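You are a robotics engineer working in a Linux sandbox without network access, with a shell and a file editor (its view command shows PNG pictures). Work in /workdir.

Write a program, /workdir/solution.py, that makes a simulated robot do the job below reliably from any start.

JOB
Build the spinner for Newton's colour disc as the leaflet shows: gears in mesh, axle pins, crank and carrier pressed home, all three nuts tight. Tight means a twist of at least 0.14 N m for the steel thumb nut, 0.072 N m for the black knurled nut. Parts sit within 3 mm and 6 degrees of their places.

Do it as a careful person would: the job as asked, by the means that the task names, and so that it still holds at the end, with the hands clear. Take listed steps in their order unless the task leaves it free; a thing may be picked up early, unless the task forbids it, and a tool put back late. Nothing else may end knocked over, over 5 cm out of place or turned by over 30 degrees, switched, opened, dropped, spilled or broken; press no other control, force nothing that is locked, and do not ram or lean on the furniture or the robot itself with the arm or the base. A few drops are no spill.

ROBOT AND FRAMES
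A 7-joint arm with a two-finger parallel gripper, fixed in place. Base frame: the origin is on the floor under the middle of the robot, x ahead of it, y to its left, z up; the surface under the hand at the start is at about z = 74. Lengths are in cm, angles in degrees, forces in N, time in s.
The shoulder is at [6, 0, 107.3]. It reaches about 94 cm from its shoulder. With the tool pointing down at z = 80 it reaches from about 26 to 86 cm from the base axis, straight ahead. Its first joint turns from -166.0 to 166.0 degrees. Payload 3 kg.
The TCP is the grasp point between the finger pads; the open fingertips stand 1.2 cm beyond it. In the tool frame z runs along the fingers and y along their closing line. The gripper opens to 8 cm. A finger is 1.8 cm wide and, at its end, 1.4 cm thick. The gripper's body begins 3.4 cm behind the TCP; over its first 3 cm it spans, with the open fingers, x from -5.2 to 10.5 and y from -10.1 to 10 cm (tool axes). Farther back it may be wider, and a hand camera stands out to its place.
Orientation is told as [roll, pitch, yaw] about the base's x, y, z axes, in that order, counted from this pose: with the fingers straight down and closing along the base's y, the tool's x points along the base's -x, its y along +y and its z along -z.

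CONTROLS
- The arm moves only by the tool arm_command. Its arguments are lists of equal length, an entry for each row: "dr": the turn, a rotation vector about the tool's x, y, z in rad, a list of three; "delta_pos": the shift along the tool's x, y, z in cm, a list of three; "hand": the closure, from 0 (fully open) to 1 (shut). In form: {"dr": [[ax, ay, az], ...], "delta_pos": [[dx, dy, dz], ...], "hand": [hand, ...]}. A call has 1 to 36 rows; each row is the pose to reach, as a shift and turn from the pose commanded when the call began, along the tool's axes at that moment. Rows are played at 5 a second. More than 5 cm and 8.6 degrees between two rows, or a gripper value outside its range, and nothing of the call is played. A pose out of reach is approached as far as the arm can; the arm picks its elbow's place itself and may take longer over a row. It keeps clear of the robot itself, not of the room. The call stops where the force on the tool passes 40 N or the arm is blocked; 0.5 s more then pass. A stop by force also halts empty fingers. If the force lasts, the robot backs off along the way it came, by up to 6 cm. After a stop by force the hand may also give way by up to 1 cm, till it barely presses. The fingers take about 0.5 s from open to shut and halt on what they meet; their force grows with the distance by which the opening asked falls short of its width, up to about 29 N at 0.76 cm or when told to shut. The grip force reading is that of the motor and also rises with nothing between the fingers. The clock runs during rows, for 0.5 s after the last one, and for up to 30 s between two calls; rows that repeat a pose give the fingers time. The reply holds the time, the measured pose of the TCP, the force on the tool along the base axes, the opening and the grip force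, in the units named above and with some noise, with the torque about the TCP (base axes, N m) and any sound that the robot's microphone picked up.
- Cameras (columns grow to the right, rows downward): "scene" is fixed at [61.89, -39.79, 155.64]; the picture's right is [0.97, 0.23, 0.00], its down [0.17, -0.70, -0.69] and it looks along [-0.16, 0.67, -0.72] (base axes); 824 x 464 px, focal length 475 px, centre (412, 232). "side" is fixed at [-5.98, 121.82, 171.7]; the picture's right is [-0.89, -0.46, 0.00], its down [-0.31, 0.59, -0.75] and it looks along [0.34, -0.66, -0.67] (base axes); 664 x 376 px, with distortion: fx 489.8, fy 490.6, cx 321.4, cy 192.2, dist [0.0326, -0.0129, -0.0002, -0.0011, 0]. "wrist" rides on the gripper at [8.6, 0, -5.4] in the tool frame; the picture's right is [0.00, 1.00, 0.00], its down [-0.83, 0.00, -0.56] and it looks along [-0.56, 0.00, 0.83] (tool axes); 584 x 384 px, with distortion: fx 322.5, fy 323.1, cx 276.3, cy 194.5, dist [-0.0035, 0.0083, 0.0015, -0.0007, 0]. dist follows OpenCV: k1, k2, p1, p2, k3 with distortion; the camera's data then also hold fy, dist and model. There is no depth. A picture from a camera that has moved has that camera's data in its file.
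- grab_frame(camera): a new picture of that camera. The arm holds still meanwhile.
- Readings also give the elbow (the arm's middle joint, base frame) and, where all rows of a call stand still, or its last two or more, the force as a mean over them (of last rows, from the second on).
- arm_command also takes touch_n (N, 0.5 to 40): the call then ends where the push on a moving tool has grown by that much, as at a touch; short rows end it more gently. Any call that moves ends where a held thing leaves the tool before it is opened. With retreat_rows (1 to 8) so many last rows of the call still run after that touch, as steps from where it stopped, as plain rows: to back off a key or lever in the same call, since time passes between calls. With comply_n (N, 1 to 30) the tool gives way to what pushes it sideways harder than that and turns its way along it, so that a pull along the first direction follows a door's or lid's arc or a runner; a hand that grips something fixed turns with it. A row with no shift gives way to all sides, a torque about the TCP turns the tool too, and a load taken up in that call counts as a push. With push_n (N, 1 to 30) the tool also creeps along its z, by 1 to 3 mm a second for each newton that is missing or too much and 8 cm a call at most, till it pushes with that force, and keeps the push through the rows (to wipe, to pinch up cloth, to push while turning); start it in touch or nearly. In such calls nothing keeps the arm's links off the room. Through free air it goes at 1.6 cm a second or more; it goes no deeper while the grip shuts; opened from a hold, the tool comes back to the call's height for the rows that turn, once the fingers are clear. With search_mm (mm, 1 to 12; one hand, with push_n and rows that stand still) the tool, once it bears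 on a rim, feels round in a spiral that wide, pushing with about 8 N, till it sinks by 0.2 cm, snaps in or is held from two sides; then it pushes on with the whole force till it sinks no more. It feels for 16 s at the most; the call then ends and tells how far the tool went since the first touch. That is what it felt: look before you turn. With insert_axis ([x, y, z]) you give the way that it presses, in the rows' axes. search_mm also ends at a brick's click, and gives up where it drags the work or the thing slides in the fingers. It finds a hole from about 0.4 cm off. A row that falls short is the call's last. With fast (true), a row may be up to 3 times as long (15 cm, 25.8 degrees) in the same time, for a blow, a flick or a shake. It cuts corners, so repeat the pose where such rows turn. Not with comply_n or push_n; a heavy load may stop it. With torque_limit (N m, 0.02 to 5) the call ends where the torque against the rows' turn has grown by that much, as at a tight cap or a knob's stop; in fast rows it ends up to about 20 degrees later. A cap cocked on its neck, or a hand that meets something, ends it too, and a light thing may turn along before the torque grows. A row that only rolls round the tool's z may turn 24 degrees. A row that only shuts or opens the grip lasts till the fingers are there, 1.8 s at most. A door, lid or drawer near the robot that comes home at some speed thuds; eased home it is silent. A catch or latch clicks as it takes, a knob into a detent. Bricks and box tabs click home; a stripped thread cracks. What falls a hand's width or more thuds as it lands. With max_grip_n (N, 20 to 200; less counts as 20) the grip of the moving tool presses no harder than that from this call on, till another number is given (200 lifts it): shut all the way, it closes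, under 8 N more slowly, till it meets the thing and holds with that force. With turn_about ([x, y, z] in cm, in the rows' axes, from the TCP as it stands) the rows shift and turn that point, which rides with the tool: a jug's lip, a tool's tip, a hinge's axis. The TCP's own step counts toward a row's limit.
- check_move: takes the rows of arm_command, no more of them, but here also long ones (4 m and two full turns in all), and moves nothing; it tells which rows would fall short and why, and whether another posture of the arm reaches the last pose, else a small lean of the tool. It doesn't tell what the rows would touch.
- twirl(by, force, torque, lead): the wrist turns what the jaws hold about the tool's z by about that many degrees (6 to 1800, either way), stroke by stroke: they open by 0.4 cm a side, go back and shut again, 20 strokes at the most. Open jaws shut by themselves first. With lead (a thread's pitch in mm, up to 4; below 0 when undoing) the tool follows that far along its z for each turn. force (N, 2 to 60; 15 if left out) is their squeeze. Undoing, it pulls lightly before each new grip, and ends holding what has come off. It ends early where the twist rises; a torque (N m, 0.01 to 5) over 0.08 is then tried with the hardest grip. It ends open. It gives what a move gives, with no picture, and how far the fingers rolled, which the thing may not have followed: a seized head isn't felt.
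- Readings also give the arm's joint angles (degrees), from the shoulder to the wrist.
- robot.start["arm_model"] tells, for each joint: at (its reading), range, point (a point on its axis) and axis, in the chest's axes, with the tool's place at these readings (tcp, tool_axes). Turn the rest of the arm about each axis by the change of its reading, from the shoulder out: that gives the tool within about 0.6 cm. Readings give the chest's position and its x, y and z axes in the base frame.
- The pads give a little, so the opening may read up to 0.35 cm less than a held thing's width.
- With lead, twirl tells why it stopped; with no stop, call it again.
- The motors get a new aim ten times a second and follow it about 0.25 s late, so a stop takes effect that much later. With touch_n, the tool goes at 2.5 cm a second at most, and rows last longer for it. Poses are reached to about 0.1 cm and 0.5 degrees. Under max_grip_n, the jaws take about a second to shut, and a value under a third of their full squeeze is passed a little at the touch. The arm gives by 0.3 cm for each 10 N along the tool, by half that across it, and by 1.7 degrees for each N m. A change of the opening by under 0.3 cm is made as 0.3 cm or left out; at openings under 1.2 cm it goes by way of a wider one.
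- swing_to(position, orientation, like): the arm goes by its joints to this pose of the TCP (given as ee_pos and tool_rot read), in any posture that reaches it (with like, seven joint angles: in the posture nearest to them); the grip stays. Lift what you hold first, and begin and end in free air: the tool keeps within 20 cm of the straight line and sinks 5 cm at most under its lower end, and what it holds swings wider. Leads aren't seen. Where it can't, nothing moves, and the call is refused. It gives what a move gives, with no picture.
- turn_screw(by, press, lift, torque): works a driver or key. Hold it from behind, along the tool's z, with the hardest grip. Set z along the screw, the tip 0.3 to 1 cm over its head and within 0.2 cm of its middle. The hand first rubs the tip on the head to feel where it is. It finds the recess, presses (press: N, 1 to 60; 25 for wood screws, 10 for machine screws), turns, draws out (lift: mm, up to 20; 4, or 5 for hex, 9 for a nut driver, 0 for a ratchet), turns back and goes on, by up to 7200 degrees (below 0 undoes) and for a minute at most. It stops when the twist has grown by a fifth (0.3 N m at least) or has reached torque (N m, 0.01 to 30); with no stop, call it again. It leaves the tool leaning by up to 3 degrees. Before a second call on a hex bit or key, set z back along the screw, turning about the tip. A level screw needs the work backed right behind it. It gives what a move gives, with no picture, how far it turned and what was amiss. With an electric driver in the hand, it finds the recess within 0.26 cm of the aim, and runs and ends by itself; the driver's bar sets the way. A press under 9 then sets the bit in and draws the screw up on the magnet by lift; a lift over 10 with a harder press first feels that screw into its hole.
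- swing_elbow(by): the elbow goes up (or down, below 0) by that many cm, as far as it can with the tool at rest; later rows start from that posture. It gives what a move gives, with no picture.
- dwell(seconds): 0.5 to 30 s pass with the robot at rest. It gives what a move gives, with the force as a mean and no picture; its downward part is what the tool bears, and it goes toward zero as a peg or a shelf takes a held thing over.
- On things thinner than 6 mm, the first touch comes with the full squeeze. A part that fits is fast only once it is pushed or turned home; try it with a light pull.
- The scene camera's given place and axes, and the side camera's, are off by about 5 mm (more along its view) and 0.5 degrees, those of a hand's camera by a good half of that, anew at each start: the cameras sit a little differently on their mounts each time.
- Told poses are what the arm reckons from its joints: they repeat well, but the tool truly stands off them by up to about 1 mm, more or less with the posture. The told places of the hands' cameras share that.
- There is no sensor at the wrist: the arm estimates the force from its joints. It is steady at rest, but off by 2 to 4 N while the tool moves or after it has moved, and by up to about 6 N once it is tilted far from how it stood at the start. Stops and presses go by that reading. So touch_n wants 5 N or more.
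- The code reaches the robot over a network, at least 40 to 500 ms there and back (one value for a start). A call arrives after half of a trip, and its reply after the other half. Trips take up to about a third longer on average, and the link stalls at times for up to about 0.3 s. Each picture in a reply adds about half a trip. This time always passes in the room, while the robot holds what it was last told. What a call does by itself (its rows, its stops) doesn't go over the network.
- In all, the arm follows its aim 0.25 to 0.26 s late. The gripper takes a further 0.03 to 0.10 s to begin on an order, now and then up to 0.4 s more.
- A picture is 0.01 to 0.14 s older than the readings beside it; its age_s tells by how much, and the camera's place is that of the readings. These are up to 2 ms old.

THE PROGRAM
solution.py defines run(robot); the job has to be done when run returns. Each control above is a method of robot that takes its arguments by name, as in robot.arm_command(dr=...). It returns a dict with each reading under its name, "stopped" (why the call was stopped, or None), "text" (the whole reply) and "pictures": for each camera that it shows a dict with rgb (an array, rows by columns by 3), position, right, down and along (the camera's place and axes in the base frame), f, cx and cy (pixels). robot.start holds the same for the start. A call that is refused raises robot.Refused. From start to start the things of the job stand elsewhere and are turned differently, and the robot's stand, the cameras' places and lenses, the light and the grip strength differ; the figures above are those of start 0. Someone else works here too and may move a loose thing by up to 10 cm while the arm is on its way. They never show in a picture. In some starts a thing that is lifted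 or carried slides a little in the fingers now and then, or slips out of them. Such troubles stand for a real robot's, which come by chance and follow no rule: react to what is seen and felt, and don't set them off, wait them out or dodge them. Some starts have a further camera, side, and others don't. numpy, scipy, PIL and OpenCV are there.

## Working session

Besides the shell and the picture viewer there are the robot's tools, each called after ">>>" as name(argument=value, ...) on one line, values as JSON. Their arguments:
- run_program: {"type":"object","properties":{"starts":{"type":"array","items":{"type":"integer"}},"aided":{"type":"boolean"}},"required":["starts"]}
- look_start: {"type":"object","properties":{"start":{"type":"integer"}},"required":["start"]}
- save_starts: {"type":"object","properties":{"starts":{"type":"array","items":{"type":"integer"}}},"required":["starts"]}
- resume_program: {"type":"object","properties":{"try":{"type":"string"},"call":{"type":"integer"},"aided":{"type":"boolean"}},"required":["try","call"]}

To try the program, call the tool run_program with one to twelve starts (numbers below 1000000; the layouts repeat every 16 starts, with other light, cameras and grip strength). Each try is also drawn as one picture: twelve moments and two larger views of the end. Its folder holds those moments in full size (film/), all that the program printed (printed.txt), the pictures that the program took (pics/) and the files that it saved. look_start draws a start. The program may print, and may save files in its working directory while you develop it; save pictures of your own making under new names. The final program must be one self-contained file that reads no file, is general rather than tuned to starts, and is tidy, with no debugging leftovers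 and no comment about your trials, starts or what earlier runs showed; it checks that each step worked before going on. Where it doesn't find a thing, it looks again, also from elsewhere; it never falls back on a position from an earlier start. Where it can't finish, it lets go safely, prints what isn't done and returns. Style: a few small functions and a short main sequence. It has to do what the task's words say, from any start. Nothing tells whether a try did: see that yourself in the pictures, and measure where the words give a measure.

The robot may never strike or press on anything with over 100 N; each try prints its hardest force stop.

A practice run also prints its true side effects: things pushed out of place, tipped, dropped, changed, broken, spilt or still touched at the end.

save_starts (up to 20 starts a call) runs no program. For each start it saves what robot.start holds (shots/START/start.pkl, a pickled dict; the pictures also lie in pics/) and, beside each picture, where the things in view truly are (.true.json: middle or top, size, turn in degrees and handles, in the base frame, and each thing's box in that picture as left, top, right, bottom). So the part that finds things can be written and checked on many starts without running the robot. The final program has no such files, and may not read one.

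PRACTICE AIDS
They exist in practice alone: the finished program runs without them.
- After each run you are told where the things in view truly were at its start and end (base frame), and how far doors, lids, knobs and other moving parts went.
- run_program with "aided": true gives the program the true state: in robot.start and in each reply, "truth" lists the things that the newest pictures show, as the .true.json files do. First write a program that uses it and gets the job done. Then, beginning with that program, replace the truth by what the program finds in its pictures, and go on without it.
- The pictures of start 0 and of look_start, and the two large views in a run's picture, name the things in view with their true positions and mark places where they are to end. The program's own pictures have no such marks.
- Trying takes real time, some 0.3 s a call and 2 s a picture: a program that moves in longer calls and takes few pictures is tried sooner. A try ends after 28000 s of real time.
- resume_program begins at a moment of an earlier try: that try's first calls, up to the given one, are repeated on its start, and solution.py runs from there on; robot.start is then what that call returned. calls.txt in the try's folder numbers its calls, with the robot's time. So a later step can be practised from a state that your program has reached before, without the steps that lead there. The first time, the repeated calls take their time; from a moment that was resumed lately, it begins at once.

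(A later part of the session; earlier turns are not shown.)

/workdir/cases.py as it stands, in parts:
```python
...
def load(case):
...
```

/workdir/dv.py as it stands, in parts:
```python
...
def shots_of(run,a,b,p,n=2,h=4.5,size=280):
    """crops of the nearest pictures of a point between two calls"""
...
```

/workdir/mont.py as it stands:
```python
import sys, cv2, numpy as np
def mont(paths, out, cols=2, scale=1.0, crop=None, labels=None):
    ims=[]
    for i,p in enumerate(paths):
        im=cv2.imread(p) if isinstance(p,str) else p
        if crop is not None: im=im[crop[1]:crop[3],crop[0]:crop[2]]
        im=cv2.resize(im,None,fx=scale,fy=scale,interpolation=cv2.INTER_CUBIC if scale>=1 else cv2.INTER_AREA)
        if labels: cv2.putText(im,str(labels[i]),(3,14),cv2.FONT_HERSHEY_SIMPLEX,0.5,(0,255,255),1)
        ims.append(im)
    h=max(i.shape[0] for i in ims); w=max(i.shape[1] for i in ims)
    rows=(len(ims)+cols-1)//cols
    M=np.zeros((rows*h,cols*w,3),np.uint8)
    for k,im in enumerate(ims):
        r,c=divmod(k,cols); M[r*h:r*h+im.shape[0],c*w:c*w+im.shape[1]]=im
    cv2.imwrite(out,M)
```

```bash
cd /workdir && sed -n 500,980p src/d_job.py
```

```text
    way = ways[merits.argmax()]
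    LOG("  way up", merits.max(), wrap(way.place[2] - bearing), bench.is_level(find))
    if pose in pose.part.poses[1:] and merits.max() > least and abs(wrap(way.place[2] - bearing)) > 70 and arm.reaches([leaned_grip(way)]):
        return way
    return None


def stand_up(bench, find):
    """Takes a fallen part with the hand leaning, leans the hand over the other way and sets the part down."""
    arm, pose, part = bench.arm, find.pose, find.pose.part
    tcp, yaw, lean = leaned_grip(find)
    scoop(arm, tcp, yaw, lean, pose.width)
    origin = (find.point(np.zeros(3)) - arm.position) @ tool_axes(yaw, lean)
    origin[1] = bench.aside - pose.axes[1] @ pose.grips[-1]
    set_down(bench, part, tool_axes(0, lean).T @ pose.axes, origin, max(lean - pose.tip, -60))


def stands_free(bench, find):
    """Whether a part stands level and within reach, with room for the usual grip."""
    part = find.pose.part
    tcp = grip_point(part, find.place, find.floor - part.bottom, True)
    merits = bench.merits([(tcp, yaw, 0) for yaw in grip_yaws(part, find.place[2])], part.width + 1.2, part)
    return not find.pose.tip and bench.is_level(find) and merits.max() > 4 and bench.arm.distance(tcp) < REACH


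def fell_home(bench, part):
    """Whether a part that was lost near its place on the board has dropped back there."""
    home, z = bench.home_of(part)
    if np.linalg.norm((bench.lost[part] - home)[:2]) > 15:
        return False
    view = look_at(bench.arm, home, LOOK_Z, bench.arm.bearing(home) + 44)
    track(bench, part.board, view)
    score = find_face(view, part.face, z, bench.home_of(part)[0], part.play)[1]
    LOG("  at home?", score)
    return score > FOUND


def recover(bench, part):
    """Finds a lost part and leaves it standing at a known place."""
    if fell_home(bench, part):
        del bench.lost[part]
        return
    find, just_laid = search(bench, part), False
    bench.tried.append(find.place)
    for _ in range(8):
        home, z = bench.home_of(part)
        at_home = np.linalg.norm((find.place - home)[:2]) < part.play + 0.15 and abs(find.floor - part.bottom - z) < 0.7
        if at_home and not find.pose.tip or stands_free(bench, find):
            del bench.lost[part]
            if not at_home:
                bench.strays[part] = (find.place, find.floor - part.bottom)
            return
        way = way_up(bench, find, 0 if just_laid else 14) if just_laid or bench.is_level(find) else None
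        if way:
            stand_up(bench, way)
        else:
            lay_out(bench, find)
        if part not in bench.lost:
            return
        find, just_laid = find_again(bench, part), not way
    raise Mishap(f"the {part.name} does not stay upright")


# ---------------------------------------------------------------- sliding the base and the boards

def slide(bench, plate, way):
    """Slides a plate over the table by its nearest stud or peg, with the fingers closing along the way."""
    arm = bench.arm
    x, y, width, z = min(plate.handles, key=lambda handle: arm.distance(bench.spot(plate, *handle[:2])))
    tcp = np.r_[bench.spot(plate, x, y)[:2], plate.z + z]
    yaw = bench.best_yaw(tcp, np.degrees(np.arctan2(way[1], way[0])) + np.array([90, -90]), width + 2)
    if not track(bench, plate, look_at(arm, tcp, LOOK_Z, yaw)):
        return seek_plate(bench, plate)
    before = bench.places[plate]
    tcp[:2] = bench.spot(plate, x, y)[:2]
    take(arm, tcp, yaw, width, 2.0)
    arm.move(tcp + [*way, 0], step=0.5)
    LOG("  slid", plate.name, way, arm.position - tcp, arm.force, arm.opening, SAID(arm))
    bench.places[plate] = before + (arm.position - tcp) * [1, 1, 0]
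    release(arm, width + 2)
    seek_plate(bench, plate)
    bench.slid[plate] = bench.slid.get(plate, 0) + (bench.places[plate] - before)[:2]


def bring_near(bench, plate, spots):
    """Slides a plate by the shortest free way until these spots (x, y) on it are within reach."""
    arm = bench.arm

    def farthest(way):
        return max(arm.distance(bench.spot(plate, *spot)[:2] + way) for spot in spots)

    def free(way):
        others = [at(bench.places[other], other.top) for other in PLATES if other is not plate]
        points = np.vstack(others + [at(place, ring(2, 0)[:, :3]) for place, _ in bench.strays.values()])[:, :2]
        return all(plate.gap(bench.places[plate] + [*(way * part), 0], points) > 0.8 * part for part in (0.5, 1))
    for _ in range(4):
        if farthest(0) <= REACH:
            return
        inward = arm.bearing(bench.places[plate]) + 180
        ways = (length * heading(inward + turn)[:2] for length in np.arange(1.5, 22, 0.5) for turn in (0, 15, -15, 30, -30, 45, -45, 60, -60))
        way = next((way for way in ways if farthest(way) < REACH - 1.5 and free(way)), None)
        if way is None:
            break
        slide(bench, plate, way)
    raise Trouble(f"the {plate.name} could not be brought within reach")


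def put_back(bench):
    for plate in (GEAR_BOARD, NUT_BOARD):
        for _ in range(3):
            if np.linalg.norm(bench.slid.get(plate, 0)) > 3:
                slide(bench, plate, -bench.slid[plate])


# ---------------------------------------------------------------- fetching a part

def grip_yaws(part, yaw):
    """The hand's yaws at which a part that is turned so can be gripped."""
    return yaw + np.arange(0, 360, {BRIDGE: 180, CRANK: 180, BLUE_GEAR: 30, YELLOW_GEAR: 30}.get(part, 15))


def grip_point(part, place, z, on_floor):
    return np.r_[place[:2], z + max(part.grip_z, (part.bottom + FINGERTIP + 0.1) * on_floor)]


def locate(bench, part):
    """Looks at a loose part from above, and searches for it if need be; gives its exact place and height."""
    arm, misses = bench.arm, 0
    for _ in range(8):
        if part in bench.lost:
            recover(bench, part)
        at_home = bench.at_home(part)
        if at_home and arm.distance(bench.where(part)[0]) > REACH:
            bring_near(bench, part.board, [p.home for p in PARTS if p.board is part.board and bench.at_home(p)])
        place, z = bench.where(part)
        yaw = bench.best_yaw(np.r_[place[:2], z + part.grip_z], grip_yaws(part, place[2]), part.width + 1.2, part)
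        view = look_at(arm, place, max(LOOK_Z, z + 11), yaw + 90 * (misses % 2) * np.sign(wrap(arm.bearing(place) + 44 - yaw)))
        if at_home and not track(bench, part.board, view):
            seek_plate(bench, part.board)
            continue
        place, z = bench.where(part)
        found, score = find_face(view.behind([] if at_home else bench.bodies(part)), part.face, z, place, part.play if at_home else 1.2)
        LOG(" ", part.name, "seen", found - place, f"{score:.2f} yaw {arm.yaw - arm.bearing(place):.0f}")
        if score > (FAINT if misses % 2 else FOUND):
            return found if part.face.period else np.r_[found[:2], place[2]], z
        misses += 1
        if misses % 2 == 0:
            bench.lose(part, place)
    raise Trouble(f"the {part.name} was not found")


def take_stock(bench):
    """Looks over both boards, and finds the parts that are missing from them."""
    for board in (NUT_BOARD, GEAR_BOARD):
        view = look_at(bench.arm, bench.spot(board, 0, -8), CARRY_Z + 2)
        if not track(bench, board, view):
            seek_plate(bench, board)
        for part in PARTS:
            place, z = bench.where(part)
            if part.board is board and part.home[1] < 0 and bench.arm.distance(place) < REACH:
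                score = match_face([view], part.face, z, place, 0.4, yaws_of(part.face, place[2], 15))[1]
                LOG("  stock", part.name, score)
                if score < TRACE:
                    locate(bench, part)


def mesh_yaw(bench, part):
    """The turn at which a gear's tooth points into a gap of the pinion that it is to mesh with."""
    mate, face = MATES[part]
    view = look_at(bench.arm, bench.seat_of(mate)[0], LOOK_Z, bench.arm.yaw)
    seat, z = bench.seat_of(mate)
    found, score = find_face(view, face, z, seat, 0.4)
    LOG("  mate", found[:2] - seat[:2], wrap(found[2] - seat[2] + 15, 30), score)
    return -wrap(found[2] - seat[2] + 15, 30) * 12 / 28


def grasp(bench, part, place, z):
    """Grips a part that stands at a place and height."""
    arm = bench.arm
    tcp = grip_point(part, place, z, part in bench.strays)
    yaw = bench.best_yaw(tcp, grip_yaws(part, place[2]), part.width + 1.2, part)
    take(arm, tcp - bench.aside * heading(yaw + 90), yaw, part.width, approach=4 + 4 * (part in bench.strays))
    ahead = (place[:2] - arm.position[:2]) @ heading(yaw)[:2]
    bench.hold = Hold(part, np.array([ahead, bench.aside]), arm.position[2] - z, place[2] - yaw)
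    LOG("  grip", arm.opening, arm.force, bench.hold)


def pick(bench, part):
    arm = bench.arm
    if part in MATES:
        bench.mesh = mesh_yaw(bench, part)
    grasp(bench, part, *locate(bench, part))
    bench.strays.pop(part, None)
    bench.tried.clear()
    if not arm.move(arm.aim + 2.2 * UP, step=0.6):
        raise Mishap("the part could not be lifted: " + arm.reply["stopped"])


def held_at(arm, hold):
    """The place and height of a held part."""
    yaw = arm.reply["tool_rot"][2]
    return np.r_[arm.position[:2] + turned(hold.offset, yaw), yaw + hold.turn], arm.position[2] - hold.below


def check_hold(bench, view):
    """Sees how the part sits in the fingers by now; tells whether it could be made out."""
    arm, hold, part = bench.arm, bench.hold, bench.hold.part
    if not arm.holds(part.width):
        raise Mishap("the part has left the fingers")
    place, z = held_at(arm, hold)
    rise, found, score = find_rise(view, part.face, z, place, np.arange(0.15, -0.5, -0.15), 2 * (part in MATES))
    shift = turned(found[:2] - place[:2], -arm.yaw)
    LOG("  in hand", shift + hold.offset * [0, 1], f"rise {rise:.2f} turn {found[2] - place[2] if part.face.period else 0:.2f} score {score:.2f} open {arm.opening}")
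    if score < TRACE or part in PINS:
        return False
    hold.below -= rise
    hold.offset[1] += shift[1]
    hold.turn += found[2] - place[2] if part in MATES else 0
    bench.aside += (hold.offset[1] - bench.aside) / 3
    return True


def present(bench, part):
    """Brings a part to just over its seat; gives the TCP's place when it is home."""
    if not bench.hold:
        bring_near(bench, BASE, [(-STUD_X, 0), (STUD_X, 0)])
        pick(bench, part)
    arm, hold = bench.arm, bench.hold
    for _ in range(3):
        seat, z = bench.seat_of(part)
        yaws = [seat[2] - hold.turn] if part is CRANK and arm.turns_to(seat[2] - hold.turn, seat) else grip_yaws(part, seat[2])
        yaw = bench.best_yaw(np.r_[seat[:2], z + hold.below], yaws, part.width + 1.2, part)
        axes, origin = hold.frame
        carry(bench, part, part.body @ axes.T + origin, np.r_[seat[:2], CARRY_Z], yaw)
        view = arm.look()
        seen = check_hold(bench, view)
        if track(bench, BASE, open_view(bench, BASE, view)):
            break
        seek_plate(bench, BASE)
    else:
        raise Mishap("the base is not seen well enough")
    seat, z = bench.seat_of(part)
    if part in MATES or part is BRIDGE:
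        yaw += wrap(seat[2] + bench.mesh * (part in MATES) - yaw - hold.turn, part.face.period)
    goal = np.r_[seat[:2] - turned(hold.offset, yaw), z + hold.below]
    arm.hop(goal + (part.travel + 2.5) * UP, yaw)
    if arm.move(goal + (part.travel + (0.4 if seen else 1.0)) * UP, step=0.5, touch_n=8):
        arm.settle()
    return goal


def grip_anew(bench, part):
    """Grips a part that is on its seat but not home; gives the TCP's place when it is home."""
    (seat, z), rise = bench.seat_of(part), bench.fitted[part]
    if part is CRANK:
        seat[2] += crank_turn(bench)
    bench.lose(part, seat)
    grasp(bench, part, seat, z + rise)
    del bench.lost[part]
    return np.r_[bench.arm.aim[:2], z + bench.hold.below]


# ---------------------------------------------------------------- joining; each way tells whether the part was felt to go home

def press(arm, force):
    """Presses down, and gives way to what pushes the hand aside."""
    arm.push(force, [arm.pose + np.r_[arm.force[:2] * GIVE * (arm.force[2] > 10), 0, 0, 0]] * 7)


def wiggle(arm, angle):
    arm.push(6, [arm.pose + [0, 0, 0, angle * np.sin(a), 0] for a in np.linspace(0, 2 * np.pi, 17)])
    LOG("  wiggle", arm.force, SAID(arm))


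def slide_on(arm, part, goal):
    """Lowers a held part onto its seat, feeling for the way where it catches."""
    gap = enter(arm, goal, part.travel)
    for attempt in range(4):
        if gap < 0.3:
            break
        if part in MATES and gap < 1.2 or part is BRIDGE and attempt % 2:
            wiggle(arm, 1.5 if part is BRIDGE else 7)
        elif not feel_round(arm):
            arm.move(goal + (gap + 0.1) * UP, step=0.3)
        gap = lower(arm, goal)
    if part in BUSHES:
        press(arm, 12)
        press(arm, 25)
        gap = arm.position[2] - goal[2]
        LOG("  bush press", arm.position - goal, arm.force, SAID(arm))
    return abs(gap) < 0.3 and arm.holds(part.width)


def press_on(arm, part, goal):
    """Enters a held part into a tight fit and presses it until it snaps home."""
    enter(arm, goal, part.travel)
    for force in (15, 25, 30, 30, 30, 30):
        press(arm, force)
        LOG("  press", force, arm.position - goal, arm.force, SAID(arm))
        if "snap" in arm.heard:
            return True
    return False


def screw_on(arm, part, goal):
    """Screws a thumb nut down until it has twice in a row withstood more than the twist that it needs."""
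    enter(arm, goal, part.travel)
    tight = 0
    for _ in range(7):
        why = arm.twirl(by=1800, force=25, torque=0.22, lead=1.0)
        LOG("  twirl", arm.position - goal, arm.force, SAID(arm))
        tight = tight + 1 if "rose to the torque" in why else 0
        if tight == 2 or "nothing" in why:
            break
        arm.move(np.r_[arm.aim[:2], max(arm.aim[2], goal[2])])
    return tight == 2


def wind_back(arm, part, spot, force):
    """Lets go of a nut, rolls the hand back for a full stroke, grips the nut anew and bears down on it."""
    arm.ease()
    arm.grip(part.width + 0.8)
    arm.move(spot)
    arm.roll(arm.bearing(spot) + WRIST_TURNS[1] - 12 - arm.yaw)
    arm.settle(0.06)
    arm.grip(0)
    if not arm.holds(part.width):
        raise Mishap("the nut has left its stud")
    arm.push(force, [arm.pose] * 4)


def screw_on_spindle(arm, part, goal):
    """Screws the black nut down and tightens it. The spindle would turn along, so the hand brakes it by bearing on the nut."""
    enter(arm, goal, part.travel)
    spot = np.r_[arm.aim[:2], goal[2] + 0.1]
    for _ in range(10):
        wind_back(arm, part, spot, 10)
        arm.roll(-264, push_n=10)
        LOG("  stroke", arm.position - goal, arm.force, SAID(arm))
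    for aside in (0.3, 0.4, 0.5):
        wind_back(arm, part, spot, 30)
        arm.push(30, [arm.pose + np.r_[aside * heading(arm.bearing(spot)), 0, 0]] * 4)
        arm.roll(-90, step=4, push_n=30, torque_limit=0.4)
        LOG("  loaded", arm.position - goal, arm.force, arm.reply["wrist_torque"], SAID(arm))
        held = [not arm.roll(-18, step=3, push_n=30, torque_limit=0.12) for _ in range(4)]
        LOG("  held", held, arm.force, arm.heard)
        arm.move(np.r_[spot[:2], arm.aim[2]], step=0.2)
        if sum(held) >= 3:
            return True
    return False


JOINS = {**dict.fromkeys([*PINS, CRANK, CARRIER], press_on), **dict.fromkeys(THUMB_NUTS, screw_on), BLACK_NUT: screw_on_spindle}


# ---------------------------------------------------------------- the steps of the job

def inspect(bench, part, gap, yaw):
    """How far over its seat a part is seen to stand, which can't be much more than the gap that was felt; and the score."""
    view = bench.arm.look()
    track(bench, BASE, view)
    seat, z = bench.seat_of(part)
    rises = np.arange(-0.15, np.clip(gap, 0, 3) + 0.6, 0.15)
    rise, found, score = find_rise(view, part.face, z, np.r_[seat[:2], yaw], rises, 2 if part is BRIDGE else 15)
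    LOG("  seated", turned(found[:2] - seat[:2], -bench.arm.yaw), f"rise {rise:.2f} score {score:.2f}")
    return rise, score


def fit(bench, part):
    """Joins a part, and checks by feel and by sight that it is home."""
    arm, again = bench.arm, part in bench.fitted
    goal = grip_anew(bench, part) if again else present(bench, part)
    felt_home = JOINS.get(part, slide_on)(arm, part, goal)
    gap, yaw = arm.position[2] - goal[2], bench.where(part)[0][2]
    bench.hold, bench.fitted[part] = None, gap
    release(arm, part.width + 1.2)
    rise, score = inspect(bench, part, gap, yaw)
    bench.fitted[part] = rise if score > FOUND else max(gap, 0)
    if felt_home and (again or bench.fitted[part] < 0.3):
        return
    if score < TRACE and not felt_home:
        bench.lose(part, goal)
    elif again and gap < 0.2:
        return bench.doubts.append(f"the {part.name} is on its seat, but was not felt to be fast")
    raise Mishap(f"the {part.name} is not home")


def crank_turn(bench):
    """How far the crank is turned from the way that the leaflet shows."""
    view = look_at(bench.arm, bench.seat_of(CRANK)[0], CARRY_Z, bench.arm.bearing(bench.seat_of(CRANK)[0]) + 44)
    track(bench, BASE, view)
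    seat, z = bench.seat_of(CRANK)
    place, score = match_face([view], CRANK.face, z, seat, 0.25, seat[2] + np.arange(-180, 180, 2))
    LOG("  crank", place - seat, score)
    return place[2] - seat[2] if score > FAINT else 0.0


def set_crank(bench):
    """Turns the crank back by what tightening the black nut has turned it."""
    arm = bench.arm
    for _ in range(3):
        turn = crank_turn(bench)
        if abs(turn) < 3:
            return
        seat, z = bench.seat_of(CRANK)
        tcp, back = np.r_[seat[:2], z + CRANK.grip_z], np.clip(-turn, -100, 100)
        yaws = [yaw for yaw in grip_yaws(CRANK, seat[2] + turn) if abs(arm.unwound(yaw, tcp) + back - arm.bearing(tcp) - 44) < 144]
        take(arm, tcp, bench.best_yaw(tcp, yaws, CRANK.width + 1.2, CRANK), CRANK.width)
        arm.roll(back, step=3, torque_limit=0.8)
        LOG("  turned", arm.force, SAID(arm))
        release(arm, CRANK.width + 1.2)


def back_off(bench, start_over):
    """Gets the hand clear after a mishap. A part that it still has as it should is kept, unless the step is to start over."""
    arm, hold = bench.arm, bench.hold
    has_something = arm.hand == 1 and arm.opening > 0.25
    if hold and (arm.holds(hold.part.width) or has_something and arm.position[2] > LOOK_Z):
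        arm.move(np.r_[arm.aim[:2], max(arm.aim[2], CARRY_Z)], step=1.0)
        if start_over or not arm.holds(hold.part.width):
            set_down(bench, hold.part, *hold.frame)
        return
    if has_something and bench.lost:
        arm.move(np.r_[arm.aim[:2], TABLE_Z + FINGERTIP], step=0.4, touch_n=7)
    for part in [hold.part] if hold else list(bench.lost) * (arm.hand == 1):
        bench.lose(part, arm.position)
    release(arm, arm.opening + 1.2)


def persist(step, bench, *what):
    """Does a step, and tries it anew after a mishap."""
    last, bench.failed = None, []
    for attempt in range(8):
        try:
            if last:
                back_off(bench, attempt % 3 == 0)
            return step(bench, *what)
        except Mishap as mishap:
            LOG("  MISHAP", mishap, bench.arm.position, bench.arm.opening, SAID(bench.arm))
            last = mishap
            bench.failed.append(bench.arm.pose)
    raise Trouble(last)


def assemble(bench):
    for part in PARTS:
        if part not in bench.fitted:
            persist(fit, bench, part)
    persist(set_crank, bench)


def leave(bench):
    """Puts down what the hand still has, slides the boards back and lifts the hand clear."""
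    if bench.hold or bench.arm.hand == 1:
        back_off(bench, True)
    put_back(bench)
    overview(bench.arm, bench.arm.bearing(bench.places.get(BASE, bench.arm.aim)))


def run(robot):
    bench = Bench(robot)
    try:
        survey(bench)
        calibrate(bench)
        persist(take_stock, bench)
        assemble(bench)
    except Trouble as trouble:
        LOG("NOT DONE", trouble)
        print(f"Not done: {trouble}. Still to fit:", ", ".join(part.name for part in PARTS if part not in bench.fitted) or "nothing")
    try:
        persist(leave, bench)
    except Trouble as trouble:
        print(f"The bench is not tidy: {trouble}.")
    for doubt in bench.doubts:
        print(f"Not sure: {doubt}.")
    LOG("END", bench.doubts, SAID(bench.arm))
```

```bash
cd /workdir && cat lg2.sh && cat x8.py
```

```text
# lg2.sh RUN: condensed log of recoveries
python3 - "$@" <<'PY'
import sys,glob,re
f=glob.glob(f'runs/{sys.argv[1]}*/log.txt')[0]; a=int(sys.argv[2]) if len(sys.argv)>2 else 0; b=int(sys.argv[3]) if len(sys.argv)>3 else 99999
weak=0
for i,l in enumerate(open(f),1):
    if not a<=i<=b: continue
    l=re.sub(r' +',' ',l.strip()).replace('[ ','[').replace(' ]',']')
    if re.match(r'(base|gear board|nut board|stock|grip|mate|mount|survey|carry) ',l): continue
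    l=re.sub(r"\| (\d+): \+\d\.\d\d (-?0\.[01]\d|0\.2[0-4]) ","",l)
    if ' seen ' in l and float(l.split()[-3])>0.36: continue
    if l.startswith('SEARCH'): lead=l; weak+=1; continue
    if l.startswith('examine'):
        sc=[float(x) for x in re.findall(r'\+\d\.\d\d (-?\d\.\d\d)',l)]
        if max(sc+[0])<0.27 and weak: continue
    if l.startswith('lower') and abs(float(l.split(']')[0].split()[-1]))<0.25: continue
    if 'on purpose' in l: continue
    if weak: print(f'  ({weak} leads; last {" ".join(lead.split()[-6:])})'); weak=0
    l=re.sub(r'stops so far: \d+, the hardest at \d+ N|\(the readings are from after the stop\)|; the commanded pose is now the measured one|the arm was stopped on its way: |stop \d+: |it sank and bears again, or is held from two sides|\[meas\]','',l)
    print(i,l[:200])
PY

_play = Arm.play
def play_drop(self, rows, **o):
    f = getattr(self, "drop_in", None)
    if f is None or o or not (rows[-1][2] > CARRY_Z - 0.1 and len(rows) > 3): return _play(self, rows, **o)
    self.drop_in, n = None, int(f * (len(rows) - 1.5))
    total, rows = len(rows), (list(rows) + [rows[-1]] * 3)[:n + 3]
    self.call(self.robot.arm_command, dr=[Rotation.from_matrix(self.aim_axes.T @ tool_axes(*row[3:])).as_rotvec().tolist() for row in rows],
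              delta_pos=[((row[:3] - self.aim) @ self.aim_axes).tolist() for row in rows], hand=[1.0] * n + [1 - (self.opening + 0.9) / 8] * (len(rows) - n))
    heard = SAID(self); self.aim_here(); _play(self, [self.pose]); self.opening = 0.0
    LOG("  DROPPED at", rows[n][:3], n, "of", total, heard)
    self.reply["stopped"] = "dropped on purpose"
    return False
Arm.play = play_drop
_pick = pick
def pick(bench, part):
    _pick(bench, part)
    bench.arm.drop_in = bench.__dict__.setdefault("plan", {}).pop(PARTS.index(part), None)
_assemble = assemble
def assemble(bench):
    rng = np.random.default_rng(int(abs(sum(bench.robot.start["pictures"]["scene"]["position"])) * 1000) + int(1000 * abs(bench.arm.mount[0])))
    first = rng.choice([0, 0, 7, 7, 10])
    bench.plan = {k: round(float(rng.random() ** 1.5), 2) for k in range(18) if k >= first and rng.random() < (0.25 if k in (4, 5, 9, 16) else 0.5)}; LOG("PLAN", bench.plan)
    _assemble(bench)
_search = search
def search(bench, part):
    n = bench.__dict__.setdefault("searched", {}); n[part.name] = n.get(part.name, 0) + 1
    if n[part.name] > 5 or bench.arm.reply["time_s"] > 5000: raise Trouble("dev limit")
    return _search(bench, part)
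```

```bash
cd /workdir && grep -n "" runs/025_start91/log.txt | cut -c1-230 | sed -n 18,75p
```

```text
18:  disc spindle seen [ 0.2   0.25 -9.51] 0.02 yaw -45
19:    gear board [0.   0.01 0.03] 0.85 of 0.63
20:  at home? 0.02
21:  SEARCH disc spindle [24.81 46.93] 0 74.0 [13.86 42.88  0.  ] 0.33
22:  SEARCH disc spindle [18.48 31.15] 0 74.0 [19.38 34.    7.5 ] 0.38
23:  SEARCH disc spindle [ 7.98 44.52] 0 74.0 [ 6.18 47.07 15.  ] 0.39
24:  SEARCH disc spindle [35.31 33.56] 100 74.0 [ 34.11  21.56 120.  ] 0.35
25:  SEARCH disc spindle [14.31 60.3 ] 0 74.0 [ 5.61 51.3   7.5 ] 0.34
26:  SEARCH disc spindle [41.64 49.33] 100 74.0 [ 44.94  51.13 300.  ] 0.71
27:    examine [ 44.91  51.22 303.  ] | 0: +0.00 0.12 | 100: +0.00 0.64  TRUE [44.6, 51.8, 75.2] tilt 100
28:  way up -inf -109.77 True
29:  lift merit 24 cost 0 turn 0
30:  scoop [ 0.05 -0.03  0.48] 0.67 of 0.8 yaw 70 lean 0 #58 t=158.3 
31:  carry 13 [80 80 80 80 80 80 80 80 80 80 80 80 81]
32:  lay [63.81 38.07 78.03] -179.96 0.67 merit 56 margin 2.7
33:  lower [ 0.06 -0.03  1.48] [-0.5  0.1  1.1] #61 t=167.3 stop 16: touch
34:    base [-0.    0.01 -0.  ] 0.89 of 0.94
35:    base [ 0.02 -0.05 -0.  ] 0.84 of 0.91
36:    base [-0.01  0.09 -0.02] 0.89 of 0.92
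37:    examine [ 64.28  37.61 208.5 ] | 0: +0.45 0.25 | 100: +2.70 0.74 | 62: +1.80 0.32 | 80: +2.70 0.42 | 120: +1.80 0.33  TRUE [64.8, 37.9, 77.9] tilt 100
38:  way up 21.75 175.68 True
39:  scoop [-3.08 -1.64  5.37] 2.83 of 0.8 yaw 176 lean 45 #73 t=221.6 stop 13: touch
40:  MISHAP the fingers missed their hold [59.03 34.79 83.69] 2.83 #73 t=221.6 stop 13: touch
41:    nut board [-0.    0.03 -0.  ] 0.99 of 0.79
42:  stock pillar 0.85
43:  stock pillar 0.83
44:  stock bush 0.81
45:  stock bush 0.78
46:  stock thumb nut 0.39
47:  stock thumb nut 0.83
48:  stock black nut 0.87
49:    gear board [ 0.01 -0.    0.06] 0.94 of 0.72
50:  stock axle pin 0.62
51:  stock axle pin 0.59
52:  stock disc spindle 0.01
53:  SEARCH disc spindle [63.84 38.13] 100 76.45 [ 64.44  37.68 210.  ] 0.77
54:    base [-0.01 -0.02 -0.  ] 0.90 of 0.89
55:    base [-0.   -0.02  0.04] 0.87 of 0.91
56:    base [-0.02  0.02 -0.04] 0.87 of 0.92
57:    examine [ 64.27  37.64 208.5 ] | 0: +0.45 0.24 | 100: +2.70 0.75 | 62: +1.35 0.31 | 80: +2.70 0.43 | 120: +0.90 0.37  TRUE [64.8, 37.9, 77.9] tilt 100
58:  way up 21.62 175.65 True
59:  scoop [-3.01 -1.66  5.3 ] 2.83 of 0.8 yaw 175 lean 45 #92 t=297.2 stop 13: touch
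60:  MISHAP the fingers missed their hold [59.1  34.81 83.62] 2.83 #92 t=297.2 stop 13: touch
61:    nut board [-0.01 -0.   -0.  ] 0.99 of 0.79
62:  stock pillar 0.85
63:  stock pillar 0.84
64:  stock bush 0.81
65:  stock bush 0.77
66:  stock thumb nut 0.47
67:  stock thumb nut 0.85
68:  stock black nut 0.86
69:    gear board [-0.01 -0.01 -0.07] 0.96 of 0.73
70:  stock axle pin 0.61
71:  stock axle pin 0.54
72:  stock disc spindle 0.01
73:  SEARCH disc spindle [63.84 38.13] 100 76.45 [ 64.44  37.53 210.  ] 0.76
74:    base [ 0.02 -0.01  0.02] 0.92 of 0.89
75:    base [ 0.01 -0.    0.  ] 0.83 of 0.92
```

```bash
cd /workdir && cat t23.py && cat cases.py && cat t24.py && cat dv.py | head -80
```

```text
from cases import *
from multiprocessing import Pool
import time
cv2.setNumThreads(1)
CS=[('021_start64',50,0,51,200,(33.1,44.3)),('021_start67',248,6,249,275,(36,39.7)),('019_start36',187,6,202,216,(35.4,48.3)),('019_start35',221,6,221,232,(25.4,65.6))]
JOBS=[]
for c in CS:
    run,call,k,a,b,true=c; bench,part,wide,close=load((run,call,k,a,b,0,0))
    order=sorted(range(len(close)),key=lambda i:np.linalg.norm(close[i][0][2][:2]-true))
    JOBS+=[(c,i) for i in (order[:2]+order[-3:] if k==0 else order[:1])]
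def one(job):
    (run,call,k,a,b,true),i=job; bench,part,wide,close=load((run,call,k,a,b,0,0)); H=bench.bodies(part)+bench.pegs(part)
    tri=close[i]; lead=tri[0][2]; views=[v.behind(H) for _,v,_ in tri]; floors=TABLE_Z+np.array([0,0.45,0.9,1.35,1.8,2.2,2.7,3.15,3.6,4.05]); out=[]; t=time.time()
    for pose in part.poses+part.leaning:
        place=best_find(bench,views,[pose],floors[[0,3,5,7] if pose in part.poses else [0,5]],lead,4).place
        f=best_find(bench,views,[pose],floors,place,1,yaws_of(pose,place[2],4.5)); out.append(f"{pose.tip}: +{f.floor-74:.2f} {f.score:.2f}")
    return f"{run} d={np.linalg.norm(lead[:2]-true):.0f} "+" | ".join(out)+f" {time.time()-t:.0f}s"
if __name__=='__main__':
    for r in Pool(2).imap(one,JOBS): print(r,flush=True)
"""labelled search pictures of dropped parts"""
from dv import *
def bench_of(run, call):
    st=state(run,call); b=Bench.__new__(Bench); d=st['bench']
    b.places={PLATES[k[1]]:v for k,v in d['places'].items()}
    for key in ('fitted','strays','lost'): setattr(b,key,{PARTS[k[1]]:v for k,v in d[key].items()})
    b.hold=None;b.tried=[];b.aside=0
    return b,st['arm']['mount']
# run, state call, part, first call, last call, true middle, tip
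CASES=[('019_start44',164,2,24,132,(10.2,66.0),100),
('019_start36',96,2,96,106,(39.7,45.5),0),('019_start36',157,4,157,187,(55,55.9),180),('019_start36',187,6,202,216,(35.4,48.3),62),('019_start36',264,9,274,285,(36.4,57.6),0),
('019_start36',317,14,331,455,(57.3,23.3),90),('019_start36',470,15,481,492,(66.3,35.8),0),('019_start36',508,17,539,549,(58.06,37.56),0),
('019_start33',56,1,56,200,(57.1,40.6),96),('019_start33',738,2,748,760,(42.4,42.4),100),('019_start33',848,5,861,893,(49.3,49),0),('019_start33',893,8,904,914,(66.5,38.3),0),
('019_start33',996,12,1007,1018,(66.8,26.6),0),('019_start33',1033,15,1043,1160,(74,33.3),119),
('019_start35',35,0,35,47,(37,51),96),('019_start35',221,6,221,232,(25.4,65.6),62),('019_start35',356,8,356,368,(53.6,27.7),90),('019_start35',482,11,482,492,(53,33.3),180),
('019_start35',502,11,502,660,(0,0),0),('019_start35',1157,13,1171,1255,(45.5,17.8),0)]
def load(case):
    run,call,k,a,b,true,tip=case; bench,m=bench_of(run,call); part=PARTS[k]; bench.lose(part,np.zeros(2))
    if run=='019_start44': bench.places[BASE]=np.array([58.94,47.7,76.27])
    wide,close=[],[]
    for c,f in calls_pics(run):
        if a<=c<=b:
            v=wview(f,m,8.0); tcp,T=tcp_of(v)
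            if abs(tcp[2]-CARRY_Z)<0.6: wide.append((c,v,np.r_[(tcp-4*T[:,0])[:2],0]))
            elif abs(tcp[2]-LOOK_Z-2)<0.6: close.append((c,v,np.r_[tcp[:2],0]))
    return bench,part,wide,[close[i:i+3] for i in range(0,len(close)-2,3)]
from dv import *
ims=[]
ims+=shots_of('025_start80',540,556,np.array([57.9,24.8,75.]),2,5)
ims+=shots_of('025_start80',558,575,np.array([21.5,60.5,77.]),1,5)
ims+=shots_of('025_start80',630,645,np.array([73.6,18.3,78.]),1,6)
ims+=shots_of('025_start80',655,668,np.array([48.5,30.,84.]),2,6)
ims+=shots_of('025_start86',398,500,np.array([48.5,44.,84.]),2,6)
ims+=shots_of('025_start84',513,540,np.array([53.9,21.3,75.]),2,4)
ims+=shots_of('025_start92',461,472,np.array([50.5,50.7,74.5]),2,14)
while len(ims)%6: ims.append(ims[0]*0)
cv2.imwrite('v/m.png',np.vstack([np.hstack(ims[i:i+6]) for i in range(0,len(ims),6)]))
"""dev: loads the model + vision code"""
import json,glob,cv2,numpy as np,pickle
src=''.join(open(f'/workdir/src/{n}.py').read() for n in ('a_model','b_vision','c_arm','d_job'))
def LOG(*a): print(*a)
def TRUTH(*a): return ""
exec(compile(src,'sol','exec'),globals())
np.set_printoptions(precision=2,suppress=True,linewidth=200)
from mont import mont
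def pic(png):
    c=json.load(open(png.replace('.png','.json'))); c['rgb']=cv2.imread(png)[:,:,::-1].copy(); return c
def P(run,n,cam='wrist'): return glob.glob(f'/workdir/runs/{run}*/pics/{int(n):03d}_{cam}.png')[0]
def state(run,call=None):
    fs=sorted(glob.glob(f'/workdir/runs/{run}*/state_*.pkl'))
    return pickle.load(open(fs[0] if call is None else [f for f in fs if int(f[-8:-4])==call][0],'rb'))
def V(run,n,mount=None):
    return View(pic(P(run,n)),state(run)['arm']['mount'] if mount is None else mount)
def tcp_of(v):
    A=v.told_axes; C=np.array([[0,1,0],[-0.8315,0,-0.5556],[-0.5556,0,0.8315]]).T
    T=A@C.T; return v.told_origin-T@np.array([8.6,0,-5.4]),T
def draw(v,items,scale=2,gain=1.0):
    im=cv2.resize(np.clip(v.image[:,:,::-1]*gain,0,255).astype(np.uint8),None,fx=scale,fy=scale,interpolation=cv2.INTER_CUBIC)
    for pts,col in items:
        for u in v.pixels(pts):
            cv2.circle(im,(int(round((u[0]+.5)*scale-.5)),int(round((u[1]+.5)*scale-.5))),1,col,-1)
    return im
def PC(run, call):
    """the picture taken at the last grab_frame up to this call"""
    d=glob.glob(f'/workdir/runs/{run}*')[0]
    g=[int(l.split()[0]) for l in open(d+'/calls.txt') if l.split()[-1]=='grab_frame']
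    fs=sorted(glob.glob(d+'/pics/*_wrist.png'), key=lambda f:int(f.split('/')[-1].split('_')[0]))[1:]
    return [f for c,f in zip(g,fs) if c<=call][-1]
def VC(run, call):
    return View(pic(PC(run,call)), state(run)['arm']['mount'])
def crop(im, c, h, scale):
    x,y=int(c[0]),int(c[1]); im=cv2.copyMakeBorder(im,h,h,h,h,cv2.BORDER_CONSTANT)
    return cv2.resize(im[y:y+2*h,x:x+2*h],None,fx=scale,fy=scale,interpolation=cv2.INTER_CUBIC)
def wview(f, mount, opening):
    v=View(pic(f),mount); tcp,T=tcp_of(v)
    corners=[np.array(list(itertools.product(*finger.T))) for finger in hand_boxes(opening)[:2]]
    return v.behind([tcp+(p*[1,s,1])@T.T for p in corners for s in (-1,1)])
def calls_pics(run):
    d=glob.glob(f'/workdir/runs/{run}*')[0]
    g=[int(l.split()[0]) for l in open(d+'/calls.txt') if l.split()[-1]=='grab_frame']
    fs=sorted(glob.glob(d+'/pics/*_wrist.png'), key=lambda f:int(f.split('/')[-1].split('_')[0]))[1:]
    return list(zip(g,fs))
def shots_of(run,a,b,p,n=2,h=4.5,size=280):
    """crops of the nearest pictures of a point between two calls"""
    m=state(run)['arm']['mount']; out=[]
    for c,f in calls_pics(run):
        if a<=c<=b:
            v=wview(f,m,8.0); u=v.pixels([p])[0]
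            if v.sees(u[None],25)[0]: out.append((np.linalg.norm(v.origin-p),c,v,u))
    ims=[]
    for d,c,v,u in sorted(out,key=lambda t:t[0])[:n]:
        r=int(h*322/d); im=crop(np.clip(v.image[:,:,::-1]*1.2,0,255).astype(np.uint8),u,r,size/2/r); cv2.putText(im,f'{run[-2:]} #{c}',(3,14),0,0.5,(255,255,255)); ims.append(cv2.resize(im,(size,size)))
    return ims
```

```bash
cd /workdir && ls shots | head -30; python3 - <<'E'
import json,glob
f=sorted(glob.glob('shots/*/pics/*scene*.true.json'))[0]
d=json.load(open(f))
t=d['things'] if isinstance(d,dict) else d
for x in t: print({k:v for k,v in x.items() if k not in('box',)})
E
```

```text
0
1
10
1000
11
12
13
14
15
16
17
18
19
2
20
21
22
23
24
25
26
27
28
29
3
30
31
4
43
44
{'name': 'spinner base', 'centre': [54.6, 34.7, 78.6], 'size': [28.0, 12.0, 9.3], 'yaw': 38.0, 'tilt': 0, 'foot_top_z': [74.0, 83.3]}
{'name': 'pillar', 'centre': [66.0, 16.7, 78.5], 'size': [1.6, 1.6, 4.6], 'yaw': -148.0, 'tilt': 0, 'foot_top_z': [76.2, 80.8]}
{'name': 'flanged bush', 'centre': [72.4, 6.6, 76.9], 'size': [2.0, 2.0, 1.4], 'yaw': -148.0, 'tilt': 0, 'foot_top_z': [76.2, 77.5]}
{'name': 'pillar', 'centre': [69.2, 11.6, 78.5], 'size': [1.6, 1.6, 4.6], 'yaw': -148.0, 'tilt': 0, 'foot_top_z': [76.2, 80.8]}
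{'name': 'flanged bush', 'centre': [75.6, 1.5, 76.9], 'size': [2.0, 2.0, 1.4], 'yaw': -148.0, 'tilt': 0, 'foot_top_z': [76.2, 77.5]}
{'name': 'orange spacer', 'centre': [24.5, 51.1, 76.7], 'size': [1.4, 1.4, 1.0], 'yaw': -137.0, 'tilt': 0, 'foot_top_z': [76.2, 77.2]}
{'name': 'crank spindle', 'centre': [22.5, 64.3, 79.1], 'size': [6.0, 6.0, 9.3], 'yaw': -47.0, 'tilt': 0, 'foot_top_z': [74.5, 83.8]}
{'name': 'disc spindle', 'centre': [26.9, 42.3, 78.7], 'size': [2.7, 2.7, 9.3], 'yaw': -32.0, 'tilt': 0, 'foot_top_z': [74.0, 83.3]}
{'name': 'blue double gear', 'centre': [34.1, 51.9, 77.9], 'size': [6.0, 6.0, 1.9], 'yaw': -47.0, 'tilt': 0, 'foot_top_z': [77.0, 78.9]}
{'name': 'yellow double gear', 'centre': [29.0, 58.8, 77.9], 'size': [6.0, 6.0, 1.9], 'yaw': -47.0, 'tilt': 0, 'foot_top_z': [77.0, 78.9]}
{'name': 'bridge bar', 'centre': [36.7, 65.9, 77.5], 'size': [24.6, 2.8, 0.6], 'yaw': -47.0, 'tilt': 0, 'foot_top_z': [77.2, 77.8]}
{'name': 'colour disc', 'centre': [83.1, 10.3, 77.8], 'size': [10.0, 10.0, 1.2], 'yaw': -148.0, 'tilt': 0, 'foot_top_z': [77.2, 78.4]}
{'name': 'axle pin', 'centre': [16.3, 59.9, 78.0], 'size': [1.4, 1.4, 6.8], 'yaw': -137.0, 'tilt': 0, 'foot_top_z': [74.6, 81.3]}
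{'name': 'steel thumb nut', 'centre': [60.5, 13.2, 76.9], 'size': [2.2, 2.2, 1.4], 'yaw': -148.0, 'tilt': 0, 'foot_top_z': [76.2, 77.6]}
{'name': 'axle pin', 'centre': [20.4, 55.5, 78.0], 'size': [1.4, 1.4, 6.8], 'yaw': -137.0, 'tilt': 0, 'foot_top_z': [74.6, 81.3]}
{'name': 'steel thumb nut', 'centre': [63.7, 8.1, 76.9], 'size': [2.2, 2.2, 1.4], 'yaw': -148.0, 'tilt': 0, 'foot_top_z': [76.2, 77.6]}
```

```bash
cd /workdir && sh lg2.sh 025_start84 | tail -42
```

```text
639 lower [-0.09 0.01 1.1] [-1.1 -0.2 0.1] #1157 t=2936.4 touch
643 examine [11.73 62.03 0.] | 0: +1.80 0.68 | 90: +2.20 0.30
644 way up 21.96 100.0 False
645 lift merit 22 cost 0 turn -90
646 scoop [0.04 -0.05 0.] 1.98 of 2.2 yaw 5 lean 0 #1175 t=2975.5
648 lay [11.66 61.98 77.85] 179.95 1.98 merit 42 margin 4.9
649 lower [0.01 -0.02 1.09] [0.2 0.7 1.1] #1177 t=2983.8 touch
653 examine [11.78 61.85 0.] | 0: +1.80 0.67 | 90: +2.20 0.32 TRUE [60.5, 44.7, 82.6] tilt 0 [11.7, 61.9, 76.9] tilt 180
654 way up 21.65 100.0 False
655 lift merit 22 cost 0 turn -90
656 scoop [0.02 -0.03 0.01] 1.98 of 2.2 yaw 5 lean 0 #1191 t=3019.1
658 lay [11.68 61.99 77.86] 179.97 1.98 merit 42 margin 4.9
659 lower [0. 0.04 1.1] [-0.4 0.5 -0.5] #1193 t=3027.3 touch
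663 examine [11.82 61.91 0.] | 0: +1.80 0.68 | 90: +2.20 0.29
664 way up 21.56 100.0 False
665 lift merit 22 cost 0 turn -30
666 scoop [-0.01 -0.04 -0.01] 2.11 of 2.2 yaw 65 lean 0 #1207 t=3060.1
668 lay [11.73 62.04 77.84] 120.02 2.11 merit 42 margin 4.9
669 lower [-0.04 0.01 1.12] [0.5 1.2 -0.2] #1209 t=3070.0 touch
673 examine [11.79 61.95 0.] | 0: +1.80 0.69 | 90: +2.20 0.30 TRUE [60.5, 44.7, 82.6] tilt 0 [11.7, 62.0, 76.9] tilt 180
674 way up 21.76 100.0 False
675 lift merit 22 cost 0 turn 0
676 scoop [-0.01 -0.01 0.01] 2.09 of 2.2 yaw 95 lean 0 #1223 t=3101.8
678 lay [11.7 62.03 77.86] 179.99 2.09 merit 43 margin 4.9
679 lower [0.08 -0.04 1.09] [-1.1 0.1 1.3] #1225 t=3110.2 touch
683 examine [11.82 61.9 0.] | 0: +1.80 0.69 | 90: +2.20 0.29 TRUE [60.5, 44.7, 82.6] tilt 0 [11.7, 62.0, 76.9] tilt 180
684 way up 21.75 100.0 False
685 lift merit 22 cost 0 turn -15
686 scoop [0.02 -0. 0.] 2.09 of 2.2 yaw 80 lean 0 #1243 t=3147.3
688 lay [11.73 62. 77.85] 100.01 2.09 merit 42 margin 4.9
689 lower [0.06 0.01 1.09] [-0.4 0.5 0.] #1246 t=3158.5 touch
693 examine [11.93 61.9 0.] | 0: +1.80 0.68 | 90: +2.20 0.29 TRUE [60.5, 44.7, 82.6] tilt 0 [11.9, 62.0, 76.9] tilt 180
694 way up 21.95 140.0 False
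695 lift merit 22 cost 0 turn 15
696 scoop [0.01 -0.03 0.] 1.98 of 2.2 yaw 110 lean 0 #1261 t=3190.3
698 lay [11.71 62.07 77.85] 159.98 1.98 merit 43 margin 4.9
699 lower [0.07 0.04 1.09] [0.1 1.2 -1.2] #1263 t=3199.3 touch
703 examine [11.79 62.01 0.] | 0: +1.80 0.68 | 90: +2.20 0.29 TRUE [60.5, 44.7, 82.6] tilt 0 [11.8, 62.1, 76.9] tilt 180
704 MISHAP the thumb nut does not stay upright [11.79 61.98 91.48] 8.0 #1272 t=3214.6
705 == thumb nut #1275 t=3223.3
706 NOT DONE dev limit
707 END [] #1278 t=3230.5
```

```bash
cd /workdir && cat > t25.py <<'E'
from dv import *
ims=shots_of('025_start84',513,540,np.array([53.9,21.3,75.]),3,2.2,400)
cv2.imwrite('v/m.png',np.hstack(ims))
E
python3 t25.py
```

```text
(no output)
```

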